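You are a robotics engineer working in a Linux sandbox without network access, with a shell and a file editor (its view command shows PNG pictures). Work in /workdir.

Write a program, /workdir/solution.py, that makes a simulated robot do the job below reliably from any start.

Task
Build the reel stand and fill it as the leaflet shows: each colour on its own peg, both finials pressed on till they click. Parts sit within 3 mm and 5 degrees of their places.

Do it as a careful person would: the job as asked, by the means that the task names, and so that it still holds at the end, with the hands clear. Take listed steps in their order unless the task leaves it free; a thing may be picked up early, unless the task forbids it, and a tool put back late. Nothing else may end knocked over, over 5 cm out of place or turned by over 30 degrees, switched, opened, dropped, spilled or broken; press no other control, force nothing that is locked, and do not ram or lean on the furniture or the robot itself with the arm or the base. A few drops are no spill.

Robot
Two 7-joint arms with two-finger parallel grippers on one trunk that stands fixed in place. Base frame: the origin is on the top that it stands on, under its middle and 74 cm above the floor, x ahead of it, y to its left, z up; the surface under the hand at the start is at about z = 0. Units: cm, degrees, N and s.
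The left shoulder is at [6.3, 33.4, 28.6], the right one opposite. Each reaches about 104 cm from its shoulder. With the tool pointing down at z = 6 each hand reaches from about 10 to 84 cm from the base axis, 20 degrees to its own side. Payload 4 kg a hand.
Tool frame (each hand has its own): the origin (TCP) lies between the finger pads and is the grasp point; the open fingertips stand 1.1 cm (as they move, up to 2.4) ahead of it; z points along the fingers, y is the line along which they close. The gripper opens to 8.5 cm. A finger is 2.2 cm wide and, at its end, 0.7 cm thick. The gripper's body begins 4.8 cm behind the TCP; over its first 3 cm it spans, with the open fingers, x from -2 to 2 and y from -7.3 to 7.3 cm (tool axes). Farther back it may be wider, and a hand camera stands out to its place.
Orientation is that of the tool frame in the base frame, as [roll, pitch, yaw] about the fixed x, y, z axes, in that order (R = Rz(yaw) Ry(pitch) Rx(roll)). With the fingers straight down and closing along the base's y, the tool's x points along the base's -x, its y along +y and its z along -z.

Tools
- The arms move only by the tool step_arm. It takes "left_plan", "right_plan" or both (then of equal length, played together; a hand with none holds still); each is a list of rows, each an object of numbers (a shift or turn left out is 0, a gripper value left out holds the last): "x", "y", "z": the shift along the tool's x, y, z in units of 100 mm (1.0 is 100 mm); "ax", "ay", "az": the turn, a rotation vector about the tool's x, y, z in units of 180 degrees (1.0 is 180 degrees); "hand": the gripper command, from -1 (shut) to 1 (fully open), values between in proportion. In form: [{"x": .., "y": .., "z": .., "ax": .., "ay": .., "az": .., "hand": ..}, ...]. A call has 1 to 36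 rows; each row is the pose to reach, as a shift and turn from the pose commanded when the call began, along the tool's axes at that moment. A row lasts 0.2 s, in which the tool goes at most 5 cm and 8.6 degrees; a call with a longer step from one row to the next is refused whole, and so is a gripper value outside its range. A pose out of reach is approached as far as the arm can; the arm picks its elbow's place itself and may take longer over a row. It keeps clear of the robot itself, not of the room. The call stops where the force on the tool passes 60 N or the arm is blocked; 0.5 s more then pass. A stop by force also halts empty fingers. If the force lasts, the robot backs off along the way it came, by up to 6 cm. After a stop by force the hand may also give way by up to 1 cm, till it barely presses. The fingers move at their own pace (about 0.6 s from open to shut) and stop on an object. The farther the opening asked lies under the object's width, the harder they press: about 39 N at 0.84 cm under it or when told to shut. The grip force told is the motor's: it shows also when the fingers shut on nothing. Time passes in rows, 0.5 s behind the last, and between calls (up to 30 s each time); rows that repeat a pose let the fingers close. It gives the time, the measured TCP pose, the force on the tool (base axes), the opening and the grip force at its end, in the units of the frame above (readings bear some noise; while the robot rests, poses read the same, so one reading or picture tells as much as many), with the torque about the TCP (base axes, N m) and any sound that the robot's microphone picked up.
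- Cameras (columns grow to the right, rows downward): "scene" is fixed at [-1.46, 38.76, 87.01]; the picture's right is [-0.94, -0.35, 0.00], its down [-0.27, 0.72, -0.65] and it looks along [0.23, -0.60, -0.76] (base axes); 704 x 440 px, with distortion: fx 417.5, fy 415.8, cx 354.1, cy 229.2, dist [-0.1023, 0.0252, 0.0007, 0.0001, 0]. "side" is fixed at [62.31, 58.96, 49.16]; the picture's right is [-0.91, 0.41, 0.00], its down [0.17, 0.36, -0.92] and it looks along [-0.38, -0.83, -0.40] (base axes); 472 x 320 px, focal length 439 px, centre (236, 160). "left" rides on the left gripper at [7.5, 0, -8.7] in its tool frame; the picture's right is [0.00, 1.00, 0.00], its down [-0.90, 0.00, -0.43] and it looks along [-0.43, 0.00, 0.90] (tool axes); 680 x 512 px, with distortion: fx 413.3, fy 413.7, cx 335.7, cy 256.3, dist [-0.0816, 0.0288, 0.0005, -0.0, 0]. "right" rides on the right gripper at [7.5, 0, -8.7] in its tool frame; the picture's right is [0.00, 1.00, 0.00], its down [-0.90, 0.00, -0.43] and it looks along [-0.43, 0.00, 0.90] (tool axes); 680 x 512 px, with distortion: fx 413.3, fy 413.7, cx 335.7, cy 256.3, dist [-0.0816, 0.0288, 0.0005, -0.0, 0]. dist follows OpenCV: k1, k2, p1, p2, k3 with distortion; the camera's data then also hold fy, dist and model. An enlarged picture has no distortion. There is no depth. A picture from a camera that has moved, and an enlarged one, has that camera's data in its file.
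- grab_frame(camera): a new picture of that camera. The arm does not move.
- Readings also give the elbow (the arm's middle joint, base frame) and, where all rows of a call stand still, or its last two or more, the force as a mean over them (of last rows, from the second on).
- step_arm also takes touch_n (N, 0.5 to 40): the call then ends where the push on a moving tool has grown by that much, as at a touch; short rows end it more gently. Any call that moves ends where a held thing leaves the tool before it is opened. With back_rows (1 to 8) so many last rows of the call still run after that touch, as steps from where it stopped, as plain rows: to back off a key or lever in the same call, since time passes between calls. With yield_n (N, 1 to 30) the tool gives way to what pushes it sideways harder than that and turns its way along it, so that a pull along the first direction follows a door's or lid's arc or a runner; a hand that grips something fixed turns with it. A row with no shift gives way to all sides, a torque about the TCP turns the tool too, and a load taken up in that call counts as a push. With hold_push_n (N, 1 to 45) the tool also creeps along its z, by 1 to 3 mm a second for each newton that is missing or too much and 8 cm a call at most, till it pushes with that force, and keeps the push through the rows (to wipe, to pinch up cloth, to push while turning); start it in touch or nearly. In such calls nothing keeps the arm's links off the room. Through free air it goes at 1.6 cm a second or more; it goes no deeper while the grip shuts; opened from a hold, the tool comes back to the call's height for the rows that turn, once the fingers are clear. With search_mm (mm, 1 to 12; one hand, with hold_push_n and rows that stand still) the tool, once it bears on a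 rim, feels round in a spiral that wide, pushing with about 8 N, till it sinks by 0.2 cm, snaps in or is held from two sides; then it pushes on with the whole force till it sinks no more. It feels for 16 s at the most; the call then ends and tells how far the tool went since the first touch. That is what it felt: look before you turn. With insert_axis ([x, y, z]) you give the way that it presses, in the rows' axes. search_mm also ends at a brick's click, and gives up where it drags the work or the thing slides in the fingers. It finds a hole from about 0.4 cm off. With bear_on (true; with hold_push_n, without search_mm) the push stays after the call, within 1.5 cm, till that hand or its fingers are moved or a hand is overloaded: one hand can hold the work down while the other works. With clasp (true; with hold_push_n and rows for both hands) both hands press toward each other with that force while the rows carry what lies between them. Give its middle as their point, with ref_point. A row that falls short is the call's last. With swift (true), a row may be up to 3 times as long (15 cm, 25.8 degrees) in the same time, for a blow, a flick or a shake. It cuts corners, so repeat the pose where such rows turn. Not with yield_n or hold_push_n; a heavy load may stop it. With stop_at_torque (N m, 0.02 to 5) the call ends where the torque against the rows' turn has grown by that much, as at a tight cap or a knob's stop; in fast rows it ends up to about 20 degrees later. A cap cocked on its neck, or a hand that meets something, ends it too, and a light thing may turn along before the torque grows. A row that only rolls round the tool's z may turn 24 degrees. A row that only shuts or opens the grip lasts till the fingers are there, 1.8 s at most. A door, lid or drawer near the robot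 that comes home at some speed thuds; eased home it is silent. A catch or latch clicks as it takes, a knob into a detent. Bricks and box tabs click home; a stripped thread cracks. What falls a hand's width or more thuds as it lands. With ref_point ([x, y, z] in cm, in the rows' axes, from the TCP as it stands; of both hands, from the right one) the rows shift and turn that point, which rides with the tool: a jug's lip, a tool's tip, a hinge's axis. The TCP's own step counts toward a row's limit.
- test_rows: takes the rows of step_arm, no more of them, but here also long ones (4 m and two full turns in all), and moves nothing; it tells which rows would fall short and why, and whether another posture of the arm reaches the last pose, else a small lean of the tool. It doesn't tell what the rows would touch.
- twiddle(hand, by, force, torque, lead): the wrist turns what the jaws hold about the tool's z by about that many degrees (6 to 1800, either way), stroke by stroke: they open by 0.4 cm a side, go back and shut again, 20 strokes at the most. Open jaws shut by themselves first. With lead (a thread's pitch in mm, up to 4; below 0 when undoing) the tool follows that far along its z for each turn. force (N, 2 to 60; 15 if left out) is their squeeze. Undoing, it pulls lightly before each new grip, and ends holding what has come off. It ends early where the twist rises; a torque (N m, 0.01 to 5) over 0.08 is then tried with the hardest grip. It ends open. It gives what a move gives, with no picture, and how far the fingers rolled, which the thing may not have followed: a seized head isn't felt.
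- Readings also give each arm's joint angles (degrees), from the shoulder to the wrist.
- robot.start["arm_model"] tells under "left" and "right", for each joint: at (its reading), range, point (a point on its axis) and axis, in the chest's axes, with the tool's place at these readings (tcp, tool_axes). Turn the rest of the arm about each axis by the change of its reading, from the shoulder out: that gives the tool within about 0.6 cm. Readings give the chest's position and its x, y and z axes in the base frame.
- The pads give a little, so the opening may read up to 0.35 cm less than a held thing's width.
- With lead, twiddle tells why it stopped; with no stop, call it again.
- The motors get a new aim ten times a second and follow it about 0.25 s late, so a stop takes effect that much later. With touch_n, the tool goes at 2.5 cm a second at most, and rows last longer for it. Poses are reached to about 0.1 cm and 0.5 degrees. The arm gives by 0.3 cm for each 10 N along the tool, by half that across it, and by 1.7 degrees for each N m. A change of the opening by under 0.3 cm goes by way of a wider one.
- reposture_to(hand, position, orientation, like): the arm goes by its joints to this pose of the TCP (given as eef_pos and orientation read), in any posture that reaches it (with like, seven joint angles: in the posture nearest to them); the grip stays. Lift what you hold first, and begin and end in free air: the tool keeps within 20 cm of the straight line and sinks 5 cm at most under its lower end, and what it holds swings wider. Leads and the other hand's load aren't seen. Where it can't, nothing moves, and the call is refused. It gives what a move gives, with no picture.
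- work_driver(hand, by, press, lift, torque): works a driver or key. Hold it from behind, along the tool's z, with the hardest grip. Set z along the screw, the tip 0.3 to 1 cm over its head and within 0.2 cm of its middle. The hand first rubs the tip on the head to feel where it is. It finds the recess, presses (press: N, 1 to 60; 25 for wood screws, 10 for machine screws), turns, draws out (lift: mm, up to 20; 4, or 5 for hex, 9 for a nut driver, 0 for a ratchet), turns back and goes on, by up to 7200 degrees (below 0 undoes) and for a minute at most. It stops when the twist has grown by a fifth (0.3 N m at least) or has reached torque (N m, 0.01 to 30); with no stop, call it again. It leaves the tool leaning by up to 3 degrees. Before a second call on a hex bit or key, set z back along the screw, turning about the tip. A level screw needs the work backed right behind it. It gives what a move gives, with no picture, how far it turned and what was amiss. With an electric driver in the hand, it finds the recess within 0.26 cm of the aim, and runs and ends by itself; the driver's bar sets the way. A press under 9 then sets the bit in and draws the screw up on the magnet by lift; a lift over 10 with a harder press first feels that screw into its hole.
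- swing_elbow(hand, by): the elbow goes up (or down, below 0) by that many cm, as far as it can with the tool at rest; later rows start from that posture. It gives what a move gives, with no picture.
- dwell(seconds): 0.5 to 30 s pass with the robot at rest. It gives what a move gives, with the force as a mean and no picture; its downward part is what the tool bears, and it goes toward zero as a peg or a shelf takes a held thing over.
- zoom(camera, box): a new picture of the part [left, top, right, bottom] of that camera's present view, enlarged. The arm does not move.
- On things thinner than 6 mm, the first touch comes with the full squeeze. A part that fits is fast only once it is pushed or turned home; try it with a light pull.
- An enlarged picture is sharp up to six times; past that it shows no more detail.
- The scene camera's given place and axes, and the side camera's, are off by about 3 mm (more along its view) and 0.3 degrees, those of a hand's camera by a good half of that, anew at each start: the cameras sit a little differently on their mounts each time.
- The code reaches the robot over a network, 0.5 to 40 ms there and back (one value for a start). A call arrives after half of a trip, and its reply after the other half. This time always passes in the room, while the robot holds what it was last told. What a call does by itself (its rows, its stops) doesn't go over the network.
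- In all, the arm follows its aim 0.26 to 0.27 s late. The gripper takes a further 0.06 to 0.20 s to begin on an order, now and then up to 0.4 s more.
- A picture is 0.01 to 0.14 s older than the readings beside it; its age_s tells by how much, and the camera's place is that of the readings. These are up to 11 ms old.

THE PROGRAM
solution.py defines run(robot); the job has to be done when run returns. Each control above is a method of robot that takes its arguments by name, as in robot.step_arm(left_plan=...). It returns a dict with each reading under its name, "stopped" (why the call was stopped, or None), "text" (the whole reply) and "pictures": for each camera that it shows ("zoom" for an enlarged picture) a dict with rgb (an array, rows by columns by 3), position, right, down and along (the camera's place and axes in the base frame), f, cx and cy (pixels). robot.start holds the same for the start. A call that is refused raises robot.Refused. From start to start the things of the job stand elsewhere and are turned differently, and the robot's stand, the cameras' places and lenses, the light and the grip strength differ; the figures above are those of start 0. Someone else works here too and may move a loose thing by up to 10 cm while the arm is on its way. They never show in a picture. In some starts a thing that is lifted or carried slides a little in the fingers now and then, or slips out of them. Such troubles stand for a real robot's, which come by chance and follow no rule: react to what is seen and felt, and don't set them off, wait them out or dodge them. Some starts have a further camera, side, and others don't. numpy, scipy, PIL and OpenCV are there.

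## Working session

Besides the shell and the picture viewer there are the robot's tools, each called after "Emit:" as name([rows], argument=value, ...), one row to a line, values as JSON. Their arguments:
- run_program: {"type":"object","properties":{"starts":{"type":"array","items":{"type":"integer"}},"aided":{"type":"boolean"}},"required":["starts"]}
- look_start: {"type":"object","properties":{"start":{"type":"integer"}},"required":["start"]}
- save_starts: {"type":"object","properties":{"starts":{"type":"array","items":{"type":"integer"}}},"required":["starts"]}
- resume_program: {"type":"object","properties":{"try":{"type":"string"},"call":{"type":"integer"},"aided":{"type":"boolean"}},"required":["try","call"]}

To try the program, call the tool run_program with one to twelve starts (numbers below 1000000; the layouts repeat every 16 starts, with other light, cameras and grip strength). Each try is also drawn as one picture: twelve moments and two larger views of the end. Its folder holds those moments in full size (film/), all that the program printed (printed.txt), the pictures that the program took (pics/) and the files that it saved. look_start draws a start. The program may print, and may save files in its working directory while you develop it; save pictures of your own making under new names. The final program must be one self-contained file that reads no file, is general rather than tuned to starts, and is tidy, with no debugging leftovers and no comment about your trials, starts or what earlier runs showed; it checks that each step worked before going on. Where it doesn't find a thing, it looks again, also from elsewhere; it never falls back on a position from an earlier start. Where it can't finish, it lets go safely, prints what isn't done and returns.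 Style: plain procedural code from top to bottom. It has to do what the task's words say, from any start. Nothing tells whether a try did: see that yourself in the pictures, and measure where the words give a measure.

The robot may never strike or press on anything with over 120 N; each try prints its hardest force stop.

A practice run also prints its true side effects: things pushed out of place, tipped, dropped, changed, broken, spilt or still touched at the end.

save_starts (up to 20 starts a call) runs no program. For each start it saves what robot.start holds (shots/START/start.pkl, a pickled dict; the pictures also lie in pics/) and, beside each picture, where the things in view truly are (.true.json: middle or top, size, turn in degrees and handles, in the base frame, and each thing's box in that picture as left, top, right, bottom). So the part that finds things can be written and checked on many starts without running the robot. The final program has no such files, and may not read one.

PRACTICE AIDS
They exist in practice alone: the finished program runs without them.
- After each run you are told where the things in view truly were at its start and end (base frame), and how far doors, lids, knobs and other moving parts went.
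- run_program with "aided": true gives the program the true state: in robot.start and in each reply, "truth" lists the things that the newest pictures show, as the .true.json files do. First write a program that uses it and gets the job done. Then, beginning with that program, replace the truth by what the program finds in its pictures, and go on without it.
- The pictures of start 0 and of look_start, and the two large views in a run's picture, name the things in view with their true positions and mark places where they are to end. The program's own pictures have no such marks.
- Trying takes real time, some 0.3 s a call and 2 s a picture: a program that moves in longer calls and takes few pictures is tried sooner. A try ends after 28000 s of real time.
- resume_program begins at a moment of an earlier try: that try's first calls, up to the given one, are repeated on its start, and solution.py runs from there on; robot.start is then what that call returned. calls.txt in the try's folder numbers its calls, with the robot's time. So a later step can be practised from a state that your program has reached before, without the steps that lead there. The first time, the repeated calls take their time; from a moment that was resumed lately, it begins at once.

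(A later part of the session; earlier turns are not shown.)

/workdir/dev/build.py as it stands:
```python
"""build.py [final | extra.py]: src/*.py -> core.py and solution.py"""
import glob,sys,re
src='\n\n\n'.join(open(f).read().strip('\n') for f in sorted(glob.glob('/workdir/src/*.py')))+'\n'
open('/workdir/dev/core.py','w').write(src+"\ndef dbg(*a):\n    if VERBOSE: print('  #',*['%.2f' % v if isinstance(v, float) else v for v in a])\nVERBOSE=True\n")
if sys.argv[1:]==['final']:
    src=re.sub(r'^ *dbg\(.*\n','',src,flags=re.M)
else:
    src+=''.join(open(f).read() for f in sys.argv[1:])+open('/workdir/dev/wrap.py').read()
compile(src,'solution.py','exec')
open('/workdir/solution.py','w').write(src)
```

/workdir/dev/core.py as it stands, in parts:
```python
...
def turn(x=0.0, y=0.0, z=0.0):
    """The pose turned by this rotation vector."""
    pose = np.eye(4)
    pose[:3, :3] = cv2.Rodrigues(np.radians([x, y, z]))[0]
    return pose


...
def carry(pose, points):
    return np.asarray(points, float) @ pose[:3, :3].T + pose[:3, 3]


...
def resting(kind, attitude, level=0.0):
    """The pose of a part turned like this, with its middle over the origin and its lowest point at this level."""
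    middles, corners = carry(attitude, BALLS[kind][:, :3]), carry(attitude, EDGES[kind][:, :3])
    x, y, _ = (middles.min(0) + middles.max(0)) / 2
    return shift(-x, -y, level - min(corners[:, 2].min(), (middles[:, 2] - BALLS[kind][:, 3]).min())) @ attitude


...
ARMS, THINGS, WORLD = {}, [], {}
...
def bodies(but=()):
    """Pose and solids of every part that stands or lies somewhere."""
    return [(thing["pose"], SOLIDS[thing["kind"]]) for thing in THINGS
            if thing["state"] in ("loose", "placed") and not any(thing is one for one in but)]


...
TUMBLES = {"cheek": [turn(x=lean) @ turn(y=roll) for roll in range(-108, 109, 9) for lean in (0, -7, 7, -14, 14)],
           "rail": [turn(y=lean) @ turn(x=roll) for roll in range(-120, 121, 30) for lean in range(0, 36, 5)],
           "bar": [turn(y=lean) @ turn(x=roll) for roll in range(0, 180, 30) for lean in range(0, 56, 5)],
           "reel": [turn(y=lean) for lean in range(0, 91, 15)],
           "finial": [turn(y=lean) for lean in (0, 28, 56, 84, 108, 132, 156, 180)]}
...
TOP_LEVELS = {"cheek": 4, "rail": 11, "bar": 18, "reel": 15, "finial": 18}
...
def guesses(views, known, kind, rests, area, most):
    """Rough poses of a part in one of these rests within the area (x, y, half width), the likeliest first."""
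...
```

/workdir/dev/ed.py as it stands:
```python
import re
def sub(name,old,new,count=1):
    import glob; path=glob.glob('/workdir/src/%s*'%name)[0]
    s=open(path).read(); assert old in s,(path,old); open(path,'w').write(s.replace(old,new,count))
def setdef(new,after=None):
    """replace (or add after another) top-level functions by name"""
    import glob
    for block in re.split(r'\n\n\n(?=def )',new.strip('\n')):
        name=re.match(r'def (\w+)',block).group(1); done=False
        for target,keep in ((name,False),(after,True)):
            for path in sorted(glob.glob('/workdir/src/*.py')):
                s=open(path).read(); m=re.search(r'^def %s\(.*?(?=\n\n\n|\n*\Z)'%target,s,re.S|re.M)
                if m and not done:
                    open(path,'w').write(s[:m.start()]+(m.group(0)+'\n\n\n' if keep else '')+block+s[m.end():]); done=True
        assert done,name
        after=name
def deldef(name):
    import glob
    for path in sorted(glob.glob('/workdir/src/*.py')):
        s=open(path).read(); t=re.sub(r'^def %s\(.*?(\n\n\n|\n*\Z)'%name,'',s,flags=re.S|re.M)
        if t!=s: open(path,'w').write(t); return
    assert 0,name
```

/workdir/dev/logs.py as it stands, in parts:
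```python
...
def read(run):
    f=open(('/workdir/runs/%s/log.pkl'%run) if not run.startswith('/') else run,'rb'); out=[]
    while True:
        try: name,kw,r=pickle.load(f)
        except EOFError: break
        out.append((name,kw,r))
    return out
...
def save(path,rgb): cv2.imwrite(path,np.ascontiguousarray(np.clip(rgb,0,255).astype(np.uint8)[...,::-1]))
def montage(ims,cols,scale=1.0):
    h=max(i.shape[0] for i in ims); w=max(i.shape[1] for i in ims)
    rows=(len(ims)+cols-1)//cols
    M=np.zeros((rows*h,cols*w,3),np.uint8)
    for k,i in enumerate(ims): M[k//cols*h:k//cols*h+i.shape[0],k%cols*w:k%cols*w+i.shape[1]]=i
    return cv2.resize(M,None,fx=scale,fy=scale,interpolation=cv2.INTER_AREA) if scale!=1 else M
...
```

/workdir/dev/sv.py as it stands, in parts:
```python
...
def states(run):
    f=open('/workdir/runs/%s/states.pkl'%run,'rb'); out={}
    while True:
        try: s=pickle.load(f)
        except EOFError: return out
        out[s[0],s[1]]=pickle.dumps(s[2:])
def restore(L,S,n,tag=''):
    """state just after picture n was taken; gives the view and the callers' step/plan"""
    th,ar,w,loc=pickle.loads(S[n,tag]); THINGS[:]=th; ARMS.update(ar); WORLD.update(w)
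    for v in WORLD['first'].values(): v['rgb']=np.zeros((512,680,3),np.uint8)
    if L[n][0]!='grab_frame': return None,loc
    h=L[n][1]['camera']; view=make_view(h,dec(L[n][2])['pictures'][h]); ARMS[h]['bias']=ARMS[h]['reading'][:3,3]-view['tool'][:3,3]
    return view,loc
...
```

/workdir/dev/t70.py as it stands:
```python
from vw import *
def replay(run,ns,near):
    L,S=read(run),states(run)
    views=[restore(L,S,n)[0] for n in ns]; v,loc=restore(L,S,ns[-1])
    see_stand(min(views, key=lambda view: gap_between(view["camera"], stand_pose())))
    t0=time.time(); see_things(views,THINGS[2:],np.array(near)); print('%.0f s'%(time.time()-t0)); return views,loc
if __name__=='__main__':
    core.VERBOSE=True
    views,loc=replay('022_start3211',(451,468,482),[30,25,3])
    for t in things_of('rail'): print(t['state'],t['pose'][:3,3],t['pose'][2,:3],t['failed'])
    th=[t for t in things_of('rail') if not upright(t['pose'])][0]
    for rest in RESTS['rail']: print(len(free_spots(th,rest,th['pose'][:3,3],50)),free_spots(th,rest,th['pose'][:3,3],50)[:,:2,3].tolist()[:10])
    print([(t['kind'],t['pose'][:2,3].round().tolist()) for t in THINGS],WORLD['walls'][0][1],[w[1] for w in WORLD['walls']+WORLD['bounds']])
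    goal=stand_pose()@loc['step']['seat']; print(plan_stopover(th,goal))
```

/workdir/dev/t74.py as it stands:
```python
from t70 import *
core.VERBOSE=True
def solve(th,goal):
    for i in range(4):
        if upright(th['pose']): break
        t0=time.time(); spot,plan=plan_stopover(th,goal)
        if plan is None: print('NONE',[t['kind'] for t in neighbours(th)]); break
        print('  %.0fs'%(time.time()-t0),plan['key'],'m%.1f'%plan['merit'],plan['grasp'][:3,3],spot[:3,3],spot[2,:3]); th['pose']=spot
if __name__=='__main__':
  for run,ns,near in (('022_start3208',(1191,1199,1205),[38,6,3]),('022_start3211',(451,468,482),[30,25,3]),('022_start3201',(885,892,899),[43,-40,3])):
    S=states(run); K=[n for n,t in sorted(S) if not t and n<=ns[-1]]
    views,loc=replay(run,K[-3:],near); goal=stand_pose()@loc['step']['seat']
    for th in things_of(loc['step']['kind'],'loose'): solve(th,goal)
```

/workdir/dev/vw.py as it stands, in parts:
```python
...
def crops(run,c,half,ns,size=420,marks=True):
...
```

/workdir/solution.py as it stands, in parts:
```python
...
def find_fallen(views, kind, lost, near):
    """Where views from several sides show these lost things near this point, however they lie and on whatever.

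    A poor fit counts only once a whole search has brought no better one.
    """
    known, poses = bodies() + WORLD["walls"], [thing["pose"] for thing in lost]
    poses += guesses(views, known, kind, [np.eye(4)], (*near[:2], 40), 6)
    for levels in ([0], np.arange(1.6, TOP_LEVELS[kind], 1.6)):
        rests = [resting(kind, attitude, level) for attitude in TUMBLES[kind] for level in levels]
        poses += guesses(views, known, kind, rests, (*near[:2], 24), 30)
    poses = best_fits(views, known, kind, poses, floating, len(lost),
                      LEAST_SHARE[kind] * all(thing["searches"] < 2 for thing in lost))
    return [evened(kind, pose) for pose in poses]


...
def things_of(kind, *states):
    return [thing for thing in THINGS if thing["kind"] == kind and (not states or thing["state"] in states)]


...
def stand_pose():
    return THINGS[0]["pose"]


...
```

```bash
cd /workdir/dev; cat > t89.py <<'E'
from vw import *
run='024_start3305'
L,S=read(run),states(run); K=[n for n,t in sorted(S) if not t]
ims=[]
for end in (1542,1577):
    ns=[n for n in K if n<=end][-3:]; 
    c=np.array([19.2,-3.55,5.9]); ims+=crops(run,c,6,ns,300)
    views=[restore(L,S,n)[0] for n in ns]
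    known=bodies()+WORLD['walls']; kind='finial'
    rests=[resting(kind,a,l) for a in TUMBLES[kind] for l in np.arange(1.6,TOP_LEVELS[kind],1.6)]
    G=guesses(views,known,kind,rests,(20,0,24),30)
    print([carry(p,[0,0,1.8]).round(1).tolist() for p in G])
    for off in (0,):
        G=guesses(views,known,kind,[resting(kind,turn(y=84),4.8)],(20,0,24),5)
        print([carry(p,[0,0,1.8]).round(1).tolist() for p in G])
save('/workdir/view/p.png',montage(ims,3))
E
python3 t89.py
```

```text
[[30.8, 0.8, 13.0], [26.2, 1.0, 13.0], [21.2, 5.2, 17.8], [26.1, -4.2, 10.0], [21.8, 1.0, 13.0], [26.5, 5.8, 15.5], [21.3, 5.3, 18.0], [25.0, 5.0, 17.8], [25.2, 5.3, 18.0], [22.1, 6.0, 15.5], [21.7, 5.4, 16.9], [26.3, 5.3, 16.4], [30.7, -4.4, 10.0], [31.1, 5.5, 15.5], [26.7, 5.8, 15.3], [31.0, 5.6, 15.3], [22.1, 5.3, 16.4], [30.6, 0.8, 13.2], [29.5, 5.2, 18.0], [22.4, 5.6, 15.3], [22.0, 5.8, 15.3], [26.5, 5.5, 16.2], [29.8, 0.8, 14.8], [30.8, 0.7, 12.9], [26.2, 5.8, 16.1], [26.2, 1.1, 13.2], [30.5, 5.6, 16.1], [26.1, -3.8, 10.7], [21.8, 5.2, 17.1], [22.0, 5.8, 15.4]]
[[19.2, -3.4, 5.9], [18.5, -3.4, 5.9], [19.0, -4.0, 5.9], [17.5, -4.7, 5.9], [7.8, -1.0, 5.9]]
[[35.6, -4.9, 10.0], [31.0, -5.0, 10.0], [31.5, 0.0, 13.0], [35.2, -0.2, 13.0], [26.4, -4.8, 10.0], [35.5, 4.6, 15.5], [26.9, -1.0, 14.8], [21.8, 0.0, 13.0], [31.2, -1.0, 14.6], [26.8, -1.0, 14.6], [26.0, -4.8, 10.7], [26.9, -0.8, 14.5], [31.0, -1.3, 14.8], [31.1, -1.4, 14.5], [26.2, -0.0, 13.2], [30.5, -5.0, 10.7], [26.4, -5.2, 11.6], [26.6, 5.1, 15.4], [26.4, -0.1, 12.9], [26.9, 3.7, 17.0], [25.8, -4.8, 10.6], [35.5, 4.6, 15.4], [21.9, 0.2, 12.9], [27.1, 3.9, 17.0], [26.1, -5.1, 10.5], [26.4, -0.3, 13.7], [19.9, -0.5, 13.9], [30.6, -4.8, 10.6], [27.0, -2.4, 13.8], [31.4, -0.9, 13.7]]
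[[19.1, -3.6, 5.9], [18.0, -3.5, 5.9], [18.2, -5.5, 5.9], [38.8, -6.0, 5.9], [38.2, -7.8, 5.9]]
```

View /workdir/view/p.png

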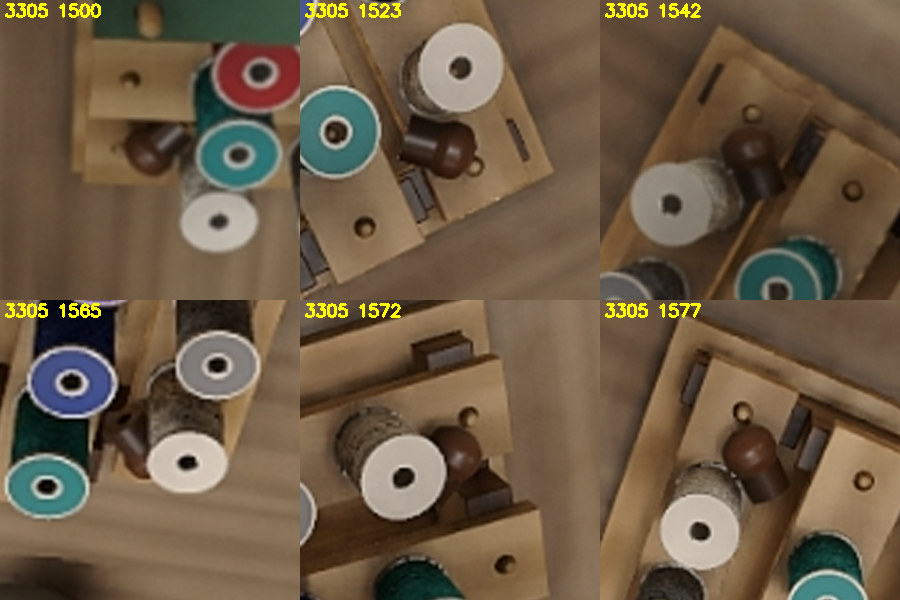

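```bash
cd /workdir/dev; cat > /tmp/e.py <<'E'
from ed import *
sub('40','''    for levels in ([0], np.arange(1.6, TOP_LEVELS[kind], 1.6)):
        rests = [resting(kind, attitude, level) for attitude in TUMBLES[kind] for level in levels]
        poses += guesses(views, known, kind, rests, (*near[:2], 24), 30)
''','''    for level in np.arange(0, TOP_LEVELS[kind], 1.6):
        rests = [resting(kind, attitude, level) for attitude in TUMBLES[kind]]
        poses += guesses(views, known, kind, rests, (*near[:2], 24), 10 if level else 30)
''')
E
PYTHONPATH=. python3 /tmp/e.py; cd ..; python3 dev/build.py; cp dev/sol_023.py solution.py; cd dev; cat > t90.py <<'E'
from t74 import *
run='024_start3305'
S=states(run); K=[n for n,t in sorted(S) if not t]
for end in (1542,1577):
    ns=[n for n in K if n<=end][-3:]
    views,loc=replay(run,ns,[20,0,3]); goal=stand_pose()@loc['step']['seat']
    for th in things_of('finial'): print(th['state'],th['pose'][:3,3],th['pose'][:3,2])
    for th in things_of('finial','loose'): solve(th,goal)
E
python3 t90.py 2>&1 | tail -40
```

```text
  # stand [ 0.05  0.05 -0.06] -0.07 [0.01 0.   0.02 0.03] 0.91 568
  # found finial [20.44 -2.32  5.53] [-0.99 -0.    0.15] 0.76
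19 s
loose [ 50.53 -30.01   0.  ] [0. 0. 1.]
loose [20.44 -2.32  5.53] [-0.69 -0.7   0.15]
NONE []
  # stand [0.03 0.11 0.11] -0.05 [0.   0.01 0.01 0.02] 0.94 1019
  # found finial [20.5  -2.36  5.53] [-0.95 -0.1   0.31] 0.77
26 s
loose [ 50.55 -30.12   0.  ] [0. 0. 1.]
loose [20.5  -2.36  5.53] [-0.7  -0.65  0.31]
NONE []
```

```bash
cd /workdir/dev; python3 t74.py 2>&1 | tail -30; cd ..; python3 dev/build.py dev/x_inject.py; tail -5 solution.py
```

```text
  # stand [ 0.    0.01 -0.03] -0.04 [0.   0.   0.01 0.02] 0.83 957
  # found bar [41.74 13.07  0.08] [0.   0.01 1.  ] 0.82
  # lettering 0.10
217 s
  # stand [ 0.06  0.03 -0.06] 0.25 [0.   0.01 0.01 0.02] 0.91 585
  # found rail [29.66 24.15  2.02] [ 0.    0.93 -0.38] 0.69
70 s
  47s ('right', 76) m0.1 [-0.71  2.98  0.6 ] [44.66 29.44  1.8 ] [0. 1. 0.]
  5s ('right', 52) m0.9 [0.   0.9  3.58] [41.66 26.44  0.  ] [0. 0. 1.]
  # stand [-0.08 -0.   -0.06] 0.01 [0.   0.   0.01 0.02] 0.89 1230
  # doubtful reel [ 45.76 -43.46   0.  ] 0.43 447
  # found reel [ 46.11 -44.11   0.03] [ 0.01 -0.01  1.  ] 0.80
  # found reel [ 45.1  -43.11   1.52] [-1.    0.   -0.07] 0.60
82 s
  5s ('right', 40) m1.2 [-1.72 -0.    4.24] [ 39.1  -43.11   0.  ] [0. 0. 1.]
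        for k in ('steps', 'step', 'plan'):
            if k in f.f_locals and k not in loc: loc[k] = f.f_locals[k]
        f = f.f_back
    W = dict(WORLD, first={h: dict(v, rgb=None, edges=None) for h, v in WORLD['first'].items()})
    with open('states.pkl', 'ab') as o: _pickle.dump((_REC.n, tag, THINGS, ARMS, W, loc), o)
```

Emit:
run_program(starts=[3308,3309,3408,3409,3410,3411,3412,3414,3416,3419])

```text
start 3308: the program ran to its end; ended at 1696 s after 1143 calls; force stops 0; side effects: none; picture: runs/025_start3308/film.png
truly, at the start (base frame, cm): reel stand base middle [24.9, 10.9, 0.9], turned -86.0 degrees; stepped cheek middle [27.2, -6.0, 8.4], turned -89.0 degrees; stepped cheek middle [28.0, -11.0, 8.4], turned -82.0 degrees; peg rail middle [24.2, 29.1, 2.2], turned 2.0 degrees; peg rail middle [23.8, 37.4, 2.2], turned -1.0 degrees; peg rail middle [26.4, 45.3, 2.2], turned 167.0 degrees; white thread reel middle [10.3, -6.0, 2.2], turned -114.0 degrees; grey thread reel middle [28.5, -23.0, 2.2], turned 94.0 degrees; brown thread reel middle [21.7, -36.5, 2.2], turned -2.0 degrees; black thread reel middle [5.3, 10.9, 2.2], turned 155.0 degrees; teal thread reel middle [28.0, -28.1, 2.2], turned -27.0 degrees; blue thread reel middle [44.3, -12.4, 2.2], turned -110.0 degrees; purple thread reel middle [35.9, -32.3, 2.2], turned -2.0 degrees; pink thread reel middle [34.4, -17.3, 2.2], turned 158.0 degrees; red thread reel middle [24.9, -17.2, 2.2], turned -166.0 degrees; orange thread reel middle [0.2, -22.2, 2.2], turned -52.0 degrees
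truly, at the end (base frame, cm): reel stand base middle [24.9, 10.9, 0.9], turned -86.0 degrees; stepped cheek middle [24.1, 21.4, 9.4], turned -86.0 degrees; stepped cheek middle [25.7, 0.4, 9.4], turned -86.0 degrees; peg rail middle [18.9, 10.5, 5.8], turned -86.0 degrees; peg rail middle [28.9, 11.2, 10.8], turned -86.0 degrees; peg rail middle [24.0, 10.8, 8.3], turned 94.0 degrees; white thread reel middle [18.5, 17.3, 7.0], turned -79.0 degrees; grey thread reel middle [18.7, 12.8, 7.0], turned 24.0 degrees; brown thread reel middle [19.1, 8.2, 7.0], turned 167.0 degrees; black thread reel middle [19.4, 3.6, 7.0], turned -80.0 degrees; teal thread reel middle [23.5, 17.7, 9.5], turned 38.0 degrees; blue thread reel middle [23.8, 13.1, 9.5], turned -91.0 degrees; purple thread reel middle [24.1, 8.5, 9.5], turned 93.0 degrees; pink thread reel middle [24.4, 3.9, 9.5], turned 87.0 degrees; red thread reel middle [28.3, 18.0, 12.0], turned -78.0 degrees; orange thread reel middle [28.7, 13.4, 12.0], turned 163.0 degrees
A part slipped out of the right hand at the step: bottom rail.
A part slipped out of the right hand at the step: top bar.
The reel stand is built and filled.
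real 2605 s, cpu 492 s

start 3309: the program ran to its end; ended at 2123 s after 1352 calls; force stops 0; side effects: none; picture: runs/025_start3309/film.png
truly, at the start (base frame, cm): reel stand base middle [21.3, 6.3, 0.9], turned -6.0 degrees; stepped cheek middle [33.7, -9.0, 8.4], turned -102.0 degrees; stepped cheek middle [31.0, -15.5, 8.4], turned -87.0 degrees; peg rail middle [25.2, 23.9, 2.2], turned -3.0 degrees; peg rail middle [31.0, 29.9, 2.2], turned -1.0 degrees; peg rail middle [28.7, 42.1, 2.2], turned -21.0 degrees; white thread reel middle [33.0, -28.7, 2.2], turned -60.0 degrees; grey thread reel middle [7.6, -14.4, 2.2], turned -38.0 degrees; brown thread reel middle [63.1, -21.0, 2.2], turned 43.0 degrees; black thread reel middle [22.4, -44.9, 2.2], turned -40.0 degrees; teal thread reel middle [41.6, -36.3, 2.2], turned -35.0 degrees; blue thread reel middle [24.5, -29.5, 2.2], turned 39.0 degrees; purple thread reel middle [53.3, -28.9, 2.2], turned 54.0 degrees; pink thread reel middle [51.7, -36.0, 2.2], turned -85.0 degrees; red thread reel middle [49.0, -17.1, 2.2], turned 41.0 degrees; orange thread reel middle [17.9, -29.6, 2.2], turned 29.0 degrees
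truly, at the end (base frame, cm): reel stand base middle [21.3, 6.3, 0.9], turned -6.0 degrees; stepped cheek middle [31.8, 5.2, 9.4], turned 174.0 degrees; stepped cheek middle [10.9, 7.4, 9.4], turned 174.0 degrees; peg rail middle [20.9, 2.3, 10.8], turned 174.0 degrees; peg rail middle [21.4, 7.3, 8.3], turned -6.0 degrees; peg rail middle [21.9, 12.3, 5.8], turned -6.0 degrees; white thread reel middle [28.8, 11.7, 7.0], turned -126.0 degrees; grey thread reel middle [24.2, 12.1, 7.0], turned 46.0 degrees; brown thread reel middle [19.6, 12.5, 7.0], turned 171.0 degrees; black thread reel middle [15.1, 13.0, 7.0], turned -16.0 degrees; teal thread reel middle [28.3, 6.6, 9.5], turned 33.0 degrees; blue thread reel middle [23.7, 7.1, 9.5], turned 136.0 degrees; purple thread reel middle [19.2, 7.6, 9.5], turned 153.0 degrees; pink thread reel middle [14.6, 8.1, 9.5], turned 44.0 degrees; red thread reel middle [27.8, 1.5, 12.0], turned 35.0 degrees; orange thread reel middle [23.1, 2.1, 12.0], turned 87.0 degrees
A part slipped out of the right hand at the step: right cheek.
A part slipped out of the left hand at the step: middle rail.
A part slipped out of the left hand at the step: top rail.
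A part slipped out of the left hand at the step: orange reel.
A part slipped out of the right hand at the step: top bar.
A part slipped out of the left hand at the step: right finial.
The reel stand is built and filled.
real 2844 s, cpu 597 s

start 3408: the program ran to its end; ended at 1821 s after 1198 calls; force stops 0; side effects: none; picture: runs/025_start3408/film.png
truly, at the start (base frame, cm): reel stand base middle [26.8, -25.7, 0.9], turned 168.0 degrees; stepped cheek middle [30.9, -41.3, 8.4], turned -94.0 degrees; stepped cheek middle [23.4, -50.6, 8.4], turned -87.0 degrees; peg rail middle [38.9, -7.5, 2.2], turned 1.0 degrees; peg rail middle [29.5, -0.3, 2.2], turned -5.0 degrees; peg rail middle [32.9, 13.0, 2.2], turned -163.0 degrees; white thread reel middle [6.0, -56.4, 2.2], turned 30.0 degrees; grey thread reel middle [43.9, -50.8, 2.2], turned 35.0 degrees; brown thread reel middle [36.2, -65.6, 2.2], turned -59.0 degrees; black thread reel middle [36.8, -59.2, 2.2], turned -106.0 degrees; teal thread reel middle [50.8, -58.8, 2.2], turned -6.0 degrees; blue thread reel middle [45.3, -42.9, 2.2], turned 86.0 degrees; purple thread reel middle [27.3, -61.2, 2.2], turned 65.0 degrees; pink thread reel middle [13.6, -42.6, 2.2], turned -99.0 degrees; red thread reel middle [19.3, -57.9, 2.2], turned 148.0 degrees; orange thread reel middle [51.9, -50.8, 2.2], turned 90.0 degrees
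truly, at the end (base frame, cm): reel stand base middle [26.8, -25.7, 0.9], turned 168.0 degrees; stepped cheek middle [37.1, -27.9, 9.4], turned -12.0 degrees; stepped cheek middle [16.6, -23.4, 9.4], turned -12.0 degrees; peg rail middle [27.7, -21.7, 10.8], turned -12.0 degrees; peg rail middle [26.7, -26.6, 8.3], turned -12.0 degrees; peg rail middle [25.6, -31.6, 5.8], turned 168.0 degrees; white thread reel middle [19.0, -30.1, 7.0], turned 107.0 degrees; grey thread reel middle [23.4, -31.0, 7.0], turned -82.0 degrees; brown thread reel middle [27.8, -32.0, 7.0], turned 4.0 degrees; black thread reel middle [32.5, -33.0, 7.0], turned -119.0 degrees; teal thread reel middle [19.9, -25.1, 9.5], turned 178.0 degrees; blue thread reel middle [24.4, -26.1, 9.5], turned 55.0 degrees; purple thread reel middle [28.9, -27.1, 9.5], turned 39.0 degrees; pink thread reel middle [33.5, -28.0, 9.5], turned -96.0 degrees; red thread reel middle [21.0, -20.3, 12.0], turned 150.0 degrees; orange thread reel middle [25.5, -21.3, 12.0], turned 138.0 degrees
A part slipped out of the right hand at the step: left cheek.
A part slipped out of the right hand at the step: yellow reel.
A part slipped out of the right hand at the step: purple reel.
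A part slipped out of the right hand at the step: left finial.
The reel stand is built and filled.
real 2099 s, cpu 293 s

start 3409: the program ran to its end; ended at 1877 s after 1243 calls; force stops 0; side effects: none; picture: runs/025_start3409/film.png
truly, at the start (base frame, cm): reel stand base middle [25.7, -27.7, 0.9], turned 6.0 degrees; stepped cheek middle [30.9, -42.5, 8.4], turned -92.0 degrees; stepped cheek middle [27.5, -48.8, 8.4], turned -96.0 degrees; peg rail middle [29.9, -9.4, 2.2], turned 2.0 degrees; peg rail middle [42.3, 0.7, 2.2], turned -9.0 degrees; peg rail middle [16.7, 11.4, 2.2], turned -5.0 degrees; white thread reel middle [27.3, -57.3, 2.2], turned -84.0 degrees; grey thread reel middle [22.1, -58.0, 2.2], turned -132.0 degrees; brown thread reel middle [49.4, -71.5, 2.2], turned 91.0 degrees; black thread reel middle [46.4, -61.0, 2.2], turned -31.0 degrees; teal thread reel middle [1.5, -40.6, 2.2], turned -72.0 degrees; blue thread reel middle [17.6, -66.0, 2.2], turned 24.0 degrees; purple thread reel middle [28.6, -67.0, 2.2], turned -87.0 degrees; pink thread reel middle [39.1, -60.7, 2.2], turned 68.0 degrees; red thread reel middle [12.9, -43.6, 2.2], turned 123.0 degrees; orange thread reel middle [30.8, -77.0, 2.2], turned -159.0 degrees
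truly, at the end (base frame, cm): reel stand base middle [25.7, -27.6, 0.9], turned 6.0 degrees; stepped cheek middle [36.1, -26.4, 9.4], turned 6.0 degrees; stepped cheek middle [15.2, -28.8, 9.4], turned 7.0 degrees; peg rail middle [25.3, -23.6, 10.8], turned 6.0 degrees; peg rail middle [26.4, -33.5, 5.8], turned 6.0 degrees; peg rail middle [25.9, -28.7, 8.3], turned 6.0 degrees; white thread reel middle [19.6, -34.4, 7.0], turned 15.0 degrees; grey thread reel middle [24.2, -33.8, 7.0], turned -110.0 degrees; brown thread reel middle [28.7, -33.2, 7.0], turned -83.0 degrees; black thread reel middle [33.3, -32.7, 7.0], turned -70.0 degrees; teal thread reel middle [19.1, -29.5, 9.5], turned 10.0 degrees; blue thread reel middle [23.7, -29.0, 9.5], turned 15.0 degrees; purple thread reel middle [28.2, -28.4, 9.5], turned -5.0 degrees; pink thread reel middle [32.8, -28.0, 9.5], turned 151.0 degrees; red thread reel middle [18.5, -24.4, 12.0], turned -156.0 degrees; orange thread reel middle [22.9, -23.9, 12.0], turned 164.0 degrees
A part slipped out of the right hand at the step: left cheek.
A part slipped out of the right hand at the step: pink reel.
A part slipped out of the right hand at the step: white reel.
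A part slipped out of the right hand at the step: right finial.
The reel stand is built and filled.
real 1967 s, cpu 269 s

start 3410: the program ran to its end; ended at 2440 s after 1562 calls; force stops 0; side effects: none; picture: runs/025_start3410/film.png
truly, at the start (base frame, cm): reel stand base middle [30.9, 6.4, 0.9], turned -81.0 degrees; stepped cheek middle [24.7, -10.1, 8.4], turned -88.0 degrees; stepped cheek middle [31.4, -18.8, 8.4], turned -91.0 degrees; peg rail middle [33.1, 25.1, 2.2], turned -2.0 degrees; peg rail middle [31.3, 31.9, 2.2], turned -3.0 degrees; peg rail middle [30.3, 38.1, 2.2], turned -1.0 degrees; white thread reel middle [45.9, -31.3, 2.2], turned 89.0 degrees; grey thread reel middle [38.9, -38.8, 2.2], turned -85.0 degrees; brown thread reel middle [6.8, -7.7, 2.2], turned -23.0 degrees; black thread reel middle [35.5, -46.8, 2.2], turned -159.0 degrees; teal thread reel middle [56.8, -21.7, 2.2], turned 166.0 degrees; blue thread reel middle [32.8, -25.8, 2.2], turned 31.0 degrees; purple thread reel middle [37.4, -12.6, 2.2], turned 104.0 degrees; pink thread reel middle [20.6, -31.6, 2.2], turned 141.0 degrees; red thread reel middle [63.3, -20.8, 2.2], turned 25.0 degrees; orange thread reel middle [11.6, -13.1, 2.2], turned -173.0 degrees
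truly, at the end (base frame, cm): reel stand base middle [30.9, 6.5, 0.9], turned -81.0 degrees; stepped cheek middle [29.3, 16.8, 9.4], turned -81.0 degrees; stepped cheek middle [32.5, -3.9, 9.4], turned -81.0 degrees; peg rail middle [24.9, 5.5, 5.8], turned -81.0 degrees; peg rail middle [29.9, 6.4, 8.3], turned 99.0 degrees; peg rail middle [34.9, 7.1, 10.8], turned -81.0 degrees; white thread reel middle [23.9, 12.3, 7.0], turned -27.0 degrees; grey thread reel middle [24.6, 7.7, 7.0], turned 101.0 degrees; brown thread reel middle [25.3, 3.3, 7.0], turned -90.0 degrees; black thread reel middle [25.9, -1.3, 7.0], turned -30.0 degrees; teal thread reel middle [28.8, 13.2, 9.5], turned -95.0 degrees; blue thread reel middle [29.6, 8.7, 9.5], turned 146.0 degrees; purple thread reel middle [30.3, 4.0, 9.5], turned -158.0 degrees; pink thread reel middle [30.9, -0.4, 9.5], turned -150.0 degrees; red thread reel middle [33.8, 14.0, 12.0], turned 46.0 degrees; orange thread reel middle [34.5, 9.4, 12.0], turned -134.0 degrees
A part slipped out of the left hand at the step: grey reel.
A part slipped out of the left hand at the step: grey reel.
A part slipped out of the right hand at the step: brown reel.
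A part slipped out of the left hand at the step: top bar.
A part slipped out of the left hand at the step: right finial.
A part slipped out of the left hand at the step: right finial.
The reel stand is built and filled.
real 3163 s, cpu 659 s

start 3411: the program ran to its end; ended at 2878 s after 1795 calls; force stops 0; side effects: none; picture: runs/025_start3411/film.png
truly, at the start (base frame, cm): reel stand base middle [30.4, -2.6, 0.9], turned -90.0 degrees; stepped cheek middle [35.5, -19.7, 8.4], turned -97.0 degrees; stepped cheek middle [22.6, -27.6, 8.4], turned -81.0 degrees; peg rail middle [30.6, 13.7, 2.2], turned 0.0 degrees; peg rail middle [28.4, 22.3, 2.2], turned 12.0 degrees; peg rail middle [30.2, 36.4, 2.2], turned -170.0 degrees; white thread reel middle [56.9, -28.7, 2.2], turned -17.0 degrees; grey thread reel middle [35.2, -29.4, 2.2], turned -39.0 degrees; brown thread reel middle [6.2, -14.9, 2.2], turned 110.0 degrees; black thread reel middle [57.5, -42.8, 2.2], turned -174.0 degrees; teal thread reel middle [46.2, -54.5, 2.2], turned -10.0 degrees; blue thread reel middle [41.0, -27.8, 2.2], turned -45.0 degrees; purple thread reel middle [16.8, -35.4, 2.2], turned 88.0 degrees; pink thread reel middle [14.9, -16.4, 2.2], turned 109.0 degrees; red thread reel middle [23.4, -39.9, 2.2], turned -92.0 degrees; orange thread reel middle [27.3, -48.7, 2.2], turned 17.0 degrees
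truly, at the end (base frame, cm): reel stand base middle [30.3, -2.6, 0.9], turned -90.0 degrees; stepped cheek middle [30.2, 7.9, 9.4], turned -90.0 degrees; stepped cheek middle [30.3, -13.1, 9.4], turned -90.0 degrees; peg rail middle [34.3, -2.5, 10.8], turned -90.0 degrees; peg rail middle [29.3, -2.6, 8.3], turned -90.0 degrees; peg rail middle [24.3, -2.6, 5.8], turned 90.0 degrees; white thread reel middle [24.4, 4.3, 7.0], turned -2.0 degrees; grey thread reel middle [24.3, -0.3, 7.0], turned -8.0 degrees; brown thread reel middle [24.2, -4.8, 7.0], turned -175.0 degrees; black thread reel middle [24.3, -9.6, 7.0], turned -114.0 degrees; teal thread reel middle [29.3, 4.4, 9.5], turned 20.0 degrees; blue thread reel middle [29.4, -0.3, 9.5], turned -90.0 degrees; purple thread reel middle [29.3, -4.8, 9.5], turned -77.0 degrees; pink thread reel middle [29.4, -9.4, 9.5], turned 69.0 degrees; red thread reel middle [34.3, 4.3, 12.0], turned -106.0 degrees; orange thread reel middle [34.3, -0.3, 12.0], turned -1.0 degrees
A part slipped out of the right hand at the step: right cheek.
A part slipped out of the left hand at the step: right cheek.
A part slipped out of the left hand at the step: bottom rail.
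A part slipped out of the right hand at the step: bottom rail.
A part slipped out of the left hand at the step: top rail.
A part slipped out of the left hand at the step: pink reel.
A part slipped out of the right hand at the step: top bar.
A part slipped out of the left hand at the step: left finial.
A part slipped out of the left hand at the step: right finial.
The reel stand is built and filled.
real 3789 s, cpu 948 s

start 3412: the program ran to its end; ended at 1821 s after 962 calls; force stops 0; side effects: none; picture: runs/025_start3412/film.png
truly, at the start (base frame, cm): reel stand base middle [24.8, -34.1, 0.9], turned -79.0 degrees; stepped cheek middle [28.4, -52.0, 8.4], turned -95.0 degrees; stepped cheek middle [28.6, -57.1, 8.4], turned -90.0 degrees; peg rail middle [35.9, -15.9, 2.2], turned 3.0 degrees; peg rail middle [54.1, -9.1, 2.2], turned -177.0 degrees; peg rail middle [18.8, 2.1, 2.2], turned -169.0 degrees; white thread reel middle [32.4, -83.2, 2.2], turned 64.0 degrees; grey thread reel middle [47.1, -74.7, 2.2], turned 31.0 degrees; brown thread reel middle [41.7, -45.4, 2.2], turned 94.0 degrees; black thread reel middle [47.8, -58.8, 2.2], turned 142.0 degrees; teal thread reel middle [11.2, -83.4, 2.2], turned -106.0 degrees; blue thread reel middle [1.5, -63.9, 2.2], turned -113.0 degrees; purple thread reel middle [26.2, -73.9, 2.2], turned -149.0 degrees; pink thread reel middle [42.5, -54.0, 2.2], turned 176.0 degrees; red thread reel middle [41.3, -64.9, 2.2], turned -160.0 degrees; orange thread reel middle [29.6, -63.5, 2.2], turned 91.0 degrees
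truly, at the end (base frame, cm): reel stand base middle [24.7, -34.1, 0.9], turned -79.0 degrees; stepped cheek middle [22.6, -23.8, 9.4], turned 101.0 degrees; stepped cheek middle [26.7, -44.4, 9.4], turned 101.0 degrees; peg rail middle [30.7, -33.0, 5.8], turned -79.0 degrees; peg rail middle [56.4, -10.5, 2.4], turned 150.0 degrees; peg rail middle [25.7, -34.0, 8.3], turned 101.0 degrees; white thread reel middle [32.4, -83.2, 2.2], turned 64.0 degrees; grey thread reel middle [47.1, -74.7, 2.2], turned 31.0 degrees; brown thread reel middle [41.7, -45.4, 2.2], turned 94.0 degrees; black thread reel middle [47.8, -58.8, 2.2], turned 142.0 degrees; teal thread reel middle [11.2, -83.4, 2.2], turned -106.0 degrees; blue thread reel middle [1.5, -63.9, 2.2], turned -113.0 degrees; purple thread reel middle [26.2, -73.9, 2.2], turned -149.0 degrees; pink thread reel middle [42.5, -54.0, 2.2], turned 176.0 degrees; red thread reel middle [41.3, -64.9, 2.2], turned -160.0 degrees; orange thread reel middle [29.6, -63.5, 2.2], turned 91.0 degrees
A part slipped out of the right hand at the step: middle rail.
A part slipped out of the left hand at the step: middle rail.
A part slipped out of the left hand at the step: top rail.
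Not done: top rail, red reel, orange reel, yellow reel, green reel, teal reel, blue reel, purple reel, pink reel, white reel, grey reel, brown reel, black reel, top bar, left finial, right finial.
real 3139 s, cpu 986 s

start 3414: the program ran to its end; ended at 2931 s after 1817 calls; force stops 0; side effects: none; picture: runs/025_start3414/film.png
truly, at the start (base frame, cm): reel stand base middle [26.7, -31.1, 0.9], turned 91.0 degrees; stepped cheek middle [32.9, -47.5, 8.4], turned -90.0 degrees; stepped cheek middle [28.2, -52.8, 8.4], turned -100.0 degrees; peg rail middle [25.3, -10.2, 2.2], turned 2.0 degrees; peg rail middle [36.9, -3.7, 2.2], turned 4.0 degrees; peg rail middle [29.1, 4.6, 2.2], turned 10.0 degrees; white thread reel middle [16.8, -60.1, 2.2], turned 94.0 degrees; grey thread reel middle [11.8, -64.7, 2.2], turned -66.0 degrees; brown thread reel middle [48.9, -30.1, 2.2], turned 16.0 degrees; black thread reel middle [56.9, -61.4, 2.2], turned -108.0 degrees; teal thread reel middle [51.3, -62.0, 2.2], turned 16.0 degrees; blue thread reel middle [33.7, -76.3, 2.2], turned -71.0 degrees; purple thread reel middle [32.6, -59.2, 2.2], turned -128.0 degrees; pink thread reel middle [40.9, -60.9, 2.2], turned 101.0 degrees; red thread reel middle [5.1, -65.9, 2.2], turned 66.0 degrees; orange thread reel middle [26.0, -62.7, 2.2], turned 85.0 degrees
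truly, at the end (base frame, cm): reel stand base middle [26.6, -31.2, 0.9], turned 91.0 degrees; stepped cheek middle [26.4, -20.6, 9.4], turned 91.0 degrees; stepped cheek middle [26.9, -41.6, 9.4], turned 91.0 degrees; peg rail middle [22.6, -31.2, 10.8], turned 91.0 degrees; peg rail middle [27.6, -31.0, 8.3], turned 92.0 degrees; peg rail middle [32.6, -31.1, 5.8], turned 91.0 degrees; white thread reel middle [32.7, -38.0, 7.0], turned 171.0 degrees; grey thread reel middle [32.7, -33.3, 7.0], turned 39.0 degrees; brown thread reel middle [32.6, -28.8, 7.0], turned 2.0 degrees; black thread reel middle [32.6, -24.2, 7.0], turned -33.0 degrees; teal thread reel middle [27.8, -37.9, 9.5], turned 160.0 degrees; blue thread reel middle [27.7, -33.3, 9.5], turned 126.0 degrees; purple thread reel middle [27.5, -28.8, 9.5], turned -60.0 degrees; pink thread reel middle [27.3, -24.1, 9.5], turned -162.0 degrees; red thread reel middle [22.7, -38.1, 12.0], turned 124.0 degrees; orange thread reel middle [22.7, -33.5, 12.0], turned -170.0 degrees
A part slipped out of the right hand at the step: left cheek.
A part slipped out of the right hand at the step: left cheek.
A part slipped out of the right hand at the step: bottom rail.
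A part slipped out of the right hand at the step: middle rail.
A part slipped out of the left hand at the step: middle rail.
A part slipped out of the right hand at the step: red reel.
A part slipped out of the right hand at the step: teal reel.
A part slipped out of the right hand at the step: pink reel.
A part slipped out of the right hand at the step: top bar.
A part slipped out of the right hand at the step: right finial.
The reel stand is built and filled.
real 4092 s, cpu 1022 s

start 3416: the program ran to its end; ended at 2007 s after 1309 calls; force stops 0; side effects: none; picture: runs/025_start3416/film.png
truly, at the start (base frame, cm): reel stand base middle [25.0, 8.1, 0.9], turned -167.0 degrees; stepped cheek middle [31.1, -10.0, 8.4], turned -101.0 degrees; stepped cheek middle [30.5, -16.7, 8.4], turned -90.0 degrees; peg rail middle [29.5, 24.5, 2.2], turned 1.0 degrees; peg rail middle [34.8, 31.2, 2.2], turned -2.0 degrees; peg rail middle [37.5, 38.0, 2.2], turned 1.0 degrees; white thread reel middle [41.5, -23.9, 2.2], turned -87.0 degrees; grey thread reel middle [39.3, -38.9, 2.2], turned -40.0 degrees; brown thread reel middle [47.1, -25.4, 2.2], turned -73.0 degrees; black thread reel middle [9.7, -14.9, 2.2], turned 11.0 degrees; teal thread reel middle [18.3, -31.2, 2.2], turned -79.0 degrees; blue thread reel middle [15.4, -23.4, 2.2], turned -168.0 degrees; purple thread reel middle [63.4, -27.4, 2.2], turned 62.0 degrees; pink thread reel middle [28.8, -37.5, 2.2], turned 135.0 degrees; red thread reel middle [19.1, -37.2, 2.2], turned -162.0 degrees; orange thread reel middle [31.4, -26.3, 2.2], turned 146.0 degrees
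truly, at the end (base frame, cm): reel stand base middle [25.0, 8.1, 0.9], turned -167.0 degrees; stepped cheek middle [35.3, 10.4, 9.4], turned -167.0 degrees; stepped cheek middle [14.8, 5.7, 9.4], turned -167.0 degrees; peg rail middle [23.8, 13.9, 5.8], turned 13.0 degrees; peg rail middle [24.8, 9.0, 8.3], turned -167.0 degrees; peg rail middle [26.0, 4.2, 10.8], turned 13.0 degrees; white thread reel middle [30.5, 15.5, 7.0], turned -119.0 degrees; grey thread reel middle [26.0, 14.5, 7.0], turned 40.0 degrees; brown thread reel middle [21.5, 13.4, 7.0], turned 45.0 degrees; black thread reel middle [17.0, 12.5, 7.0], turned 39.0 degrees; teal thread reel middle [31.5, 10.5, 9.5], turned -171.0 degrees; blue thread reel middle [27.0, 9.5, 9.5], turned -131.0 degrees; purple thread reel middle [22.5, 8.5, 9.5], turned -15.0 degrees; pink thread reel middle [18.0, 7.5, 9.5], turned 89.0 degrees; red thread reel middle [32.7, 5.7, 12.0], turned 121.0 degrees; orange thread reel middle [28.2, 4.6, 12.0], turned -110.0 degrees
A part slipped out of the right hand at the step: right cheek.
A part slipped out of the left hand at the step: orange reel.
A part slipped out of the left hand at the step: blue reel.
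A part slipped out of the left hand at the step: grey reel.
A part slipped out of the left hand at the step: right finial.
The reel stand is built and filled.
real 2160 s, cpu 297 s

start 3419: the program ran to its end; ended at 2234 s after 1420 calls; force stops 0; side effects: none; picture: runs/025_start3419/film.png
truly, at the start (base frame, cm): reel stand base middle [26.1, -0.5, 0.9], turned -86.0 degrees; stepped cheek middle [23.1, -18.0, 8.4], turned -92.0 degrees; stepped cheek middle [25.5, -21.7, 8.4], turned -90.0 degrees; peg rail middle [27.8, 18.1, 2.2], turned 6.0 degrees; peg rail middle [28.0, 25.6, 2.2], turned 0.0 degrees; peg rail middle [30.0, 32.3, 2.2], turned 4.0 degrees; white thread reel middle [41.9, -21.0, 2.2], turned 149.0 degrees; grey thread reel middle [41.5, -29.0, 2.2], turned -144.0 degrees; brown thread reel middle [27.2, -50.2, 2.2], turned 67.0 degrees; black thread reel middle [7.9, -15.6, 2.2], turned 6.0 degrees; teal thread reel middle [26.6, -31.8, 2.2], turned -53.0 degrees; blue thread reel middle [1.9, -43.2, 2.2], turned -80.0 degrees; purple thread reel middle [32.6, -26.8, 2.2], turned 28.0 degrees; pink thread reel middle [2.7, -18.0, 2.2], turned 164.0 degrees; red thread reel middle [12.3, -24.6, 2.2], turned -43.0 degrees; orange thread reel middle [10.5, -8.9, 2.2], turned -59.0 degrees
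truly, at the end (base frame, cm): reel stand base middle [26.2, -0.5, 0.9], turned -86.0 degrees; stepped cheek middle [25.4, 9.9, 9.4], turned -86.0 degrees; stepped cheek middle [26.9, -11.0, 9.4], turned -86.0 degrees; peg rail middle [30.1, -0.3, 10.8], turned 94.0 degrees; peg rail middle [25.1, -0.7, 8.3], turned -86.0 degrees; peg rail middle [20.1, -0.9, 5.8], turned -86.0 degrees; white thread reel middle [19.6, 6.0, 7.0], turned -37.0 degrees; grey thread reel middle [20.0, 1.4, 7.0], turned 10.0 degrees; brown thread reel middle [20.3, -3.2, 7.0], turned 176.0 degrees; black thread reel middle [20.6, -7.8, 7.0], turned 85.0 degrees; teal thread reel middle [24.6, 6.2, 9.5], turned -4.0 degrees; blue thread reel middle [24.9, 1.6, 9.5], turned 122.0 degrees; purple thread reel middle [25.3, -3.0, 9.5], turned 86.0 degrees; pink thread reel middle [25.7, -7.6, 9.5], turned -11.0 degrees; red thread reel middle [29.6, 6.5, 12.0], turned -159.0 degrees; orange thread reel middle [29.9, 1.9, 12.0], turned -24.0 degrees
A part slipped out of the left hand at the step: green reel.
A part slipped out of the left hand at the step: purple reel.
A part slipped out of the left hand at the step: white reel.
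A part slipped out of the right hand at the step: top bar.
A part slipped out of the left hand at the step: right finial.
The reel stand is built and filled.
real 2877 s, cpu 605 s
```

```bash
cd /workdir/dev; python3 st.py 025_start3412 | cut -c1-220 | tail -30; cat tr.py; grep -n "DROP" ../runs/025_start3412/*.txt | head
```

```text
== 025_start3412
 o o o o o o o o o
218 middle rai r5: thud o o o f:rai0.87
306 middle rai l1: DROP@323 o o o f:rai0.79
380 shift rai r0 (25,-20,5.0|-0.4,0.0,0.9)>(31,-11|1): L0.49>0.72(0.10,2)@420
464 top rai l3: SLIP@497 o o o st0.00/0@555 o o o st0.00/0@596 o o o o o o o o o st0.00/0@701 o o o st0.00/0@741 o o o st0.00/0@778 o o o o o o st0.00/0@837 o o o st0.00/0@881 o o o o o o
"""tr.py run [from [to]] [-c] [-j] : compact trace"""
import sys,re,glob
a=[x for x in sys.argv[1:] if not x.startswith('-')]; only='-c' in sys.argv; J='-j' in sys.argv
lo=int(a[1]) if len(a)>1 else 0; hi=int(a[2]) if len(a)>2 else 1e9; n=0
for l in open('/workdir/runs/%s/trace.txt'%a[0]):
    l=re.sub(r"'head pan tilt: [^']*',? ?",'',l.rstrip()).replace(' []','')
    m=re.match(r'(\d+) ',l)
    if m: n=int(m.group(1))
    if not lo<=n<=hi: continue
    k=re.match(r'(.*) (J\[[^\]]*\]) (.*?) ?(\[[\'"].*)?$',l+' ')
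    extra=''
    if k:
        extra=(k.group(4) or k.group(3)).strip()
        extra=re.sub(r'stopped in row \d+ \(\w+ hand\): ','STOP ',extra)
        extra=re.sub(r'; the commanded pose (now lies.*?tool got|is now the measured one)','',extra).replace('STOP the force on the tool changed by as much as was asked','TOUCH')
        extra=re.sub(r"'hardest press[^']*', 'stops so far: \d+'",'',extra).replace('[]','')
        l=k.group(1)+(' '+k.group(2) if J else '')+' '+extra
    if m and ('grab_frame' in l or 'look/call' in l) and not extra: continue
    if m and only and extra in('','["TOUCH"]') and 'REFUSED' not in l: continue
    l=l.replace('/follow','').replace('/call','').replace('do_step/','').replace(', ',' '); l=re.sub(r' +',' ',l).replace('[ ','[').replace(' ]',']')
    print((l if m else '%d'%n+l)[:300])
../runs/025_start3412/trace.txt:441:   # DROP rail [ 25.33 -21.72  12.38]
```

```bash
cd /workdir/dev; python3 tr.py 025_start3412 464 560 -c | cut -c1-200 | head -40; cat > t91.py <<'E'
from vw import *
run='025_start3412'
L,S=read(run),states(run); K=[n for n,t in sorted(S) if not t]
ns=[n for n in K if n>470][:9]; print(ns)
save('/workdir/view/p.png',montage(crops(run,np.array([56.4,-10.5,2.4]),18,ns,360),3))
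E
python3 t91.py
```

```text
464 # stand [-0.03 -0.04 -0.02] -0.18 [0. 0. 0.01 0.02] 0.87 788
464 # seated middle rail [-0.01 0.01 -0.01] [-0.01 -0. -0.] -0.01 [0. 0. 0.] 0.95 249
464 # STEP top rail left ('left' 3) [54.06 -8.95] None
464 # way 1 5.08
470 # way 1 4.16
492 # gripped rail 0.92 71
493 # way 1 6.00
496 # way 1 2.16
497 t788 travel l p[56.22 -8.88 28.37] F[0.6 0.1 1.6] w0.00 g23 ['STOP the held thing left the tool']
499 # way 1 4.32
511 # way 1 6.00
523 # way 1 6.00
531 # way 1 6.00
541 # way 1 2.85
555 # stand [0. 0. 0.] 0.00 [0.5 0.5 0.06 2.] 0.00 0
555 # way 1 4.11
[486, 492, 523, 531, 555, 581, 590, 596, 609]
```

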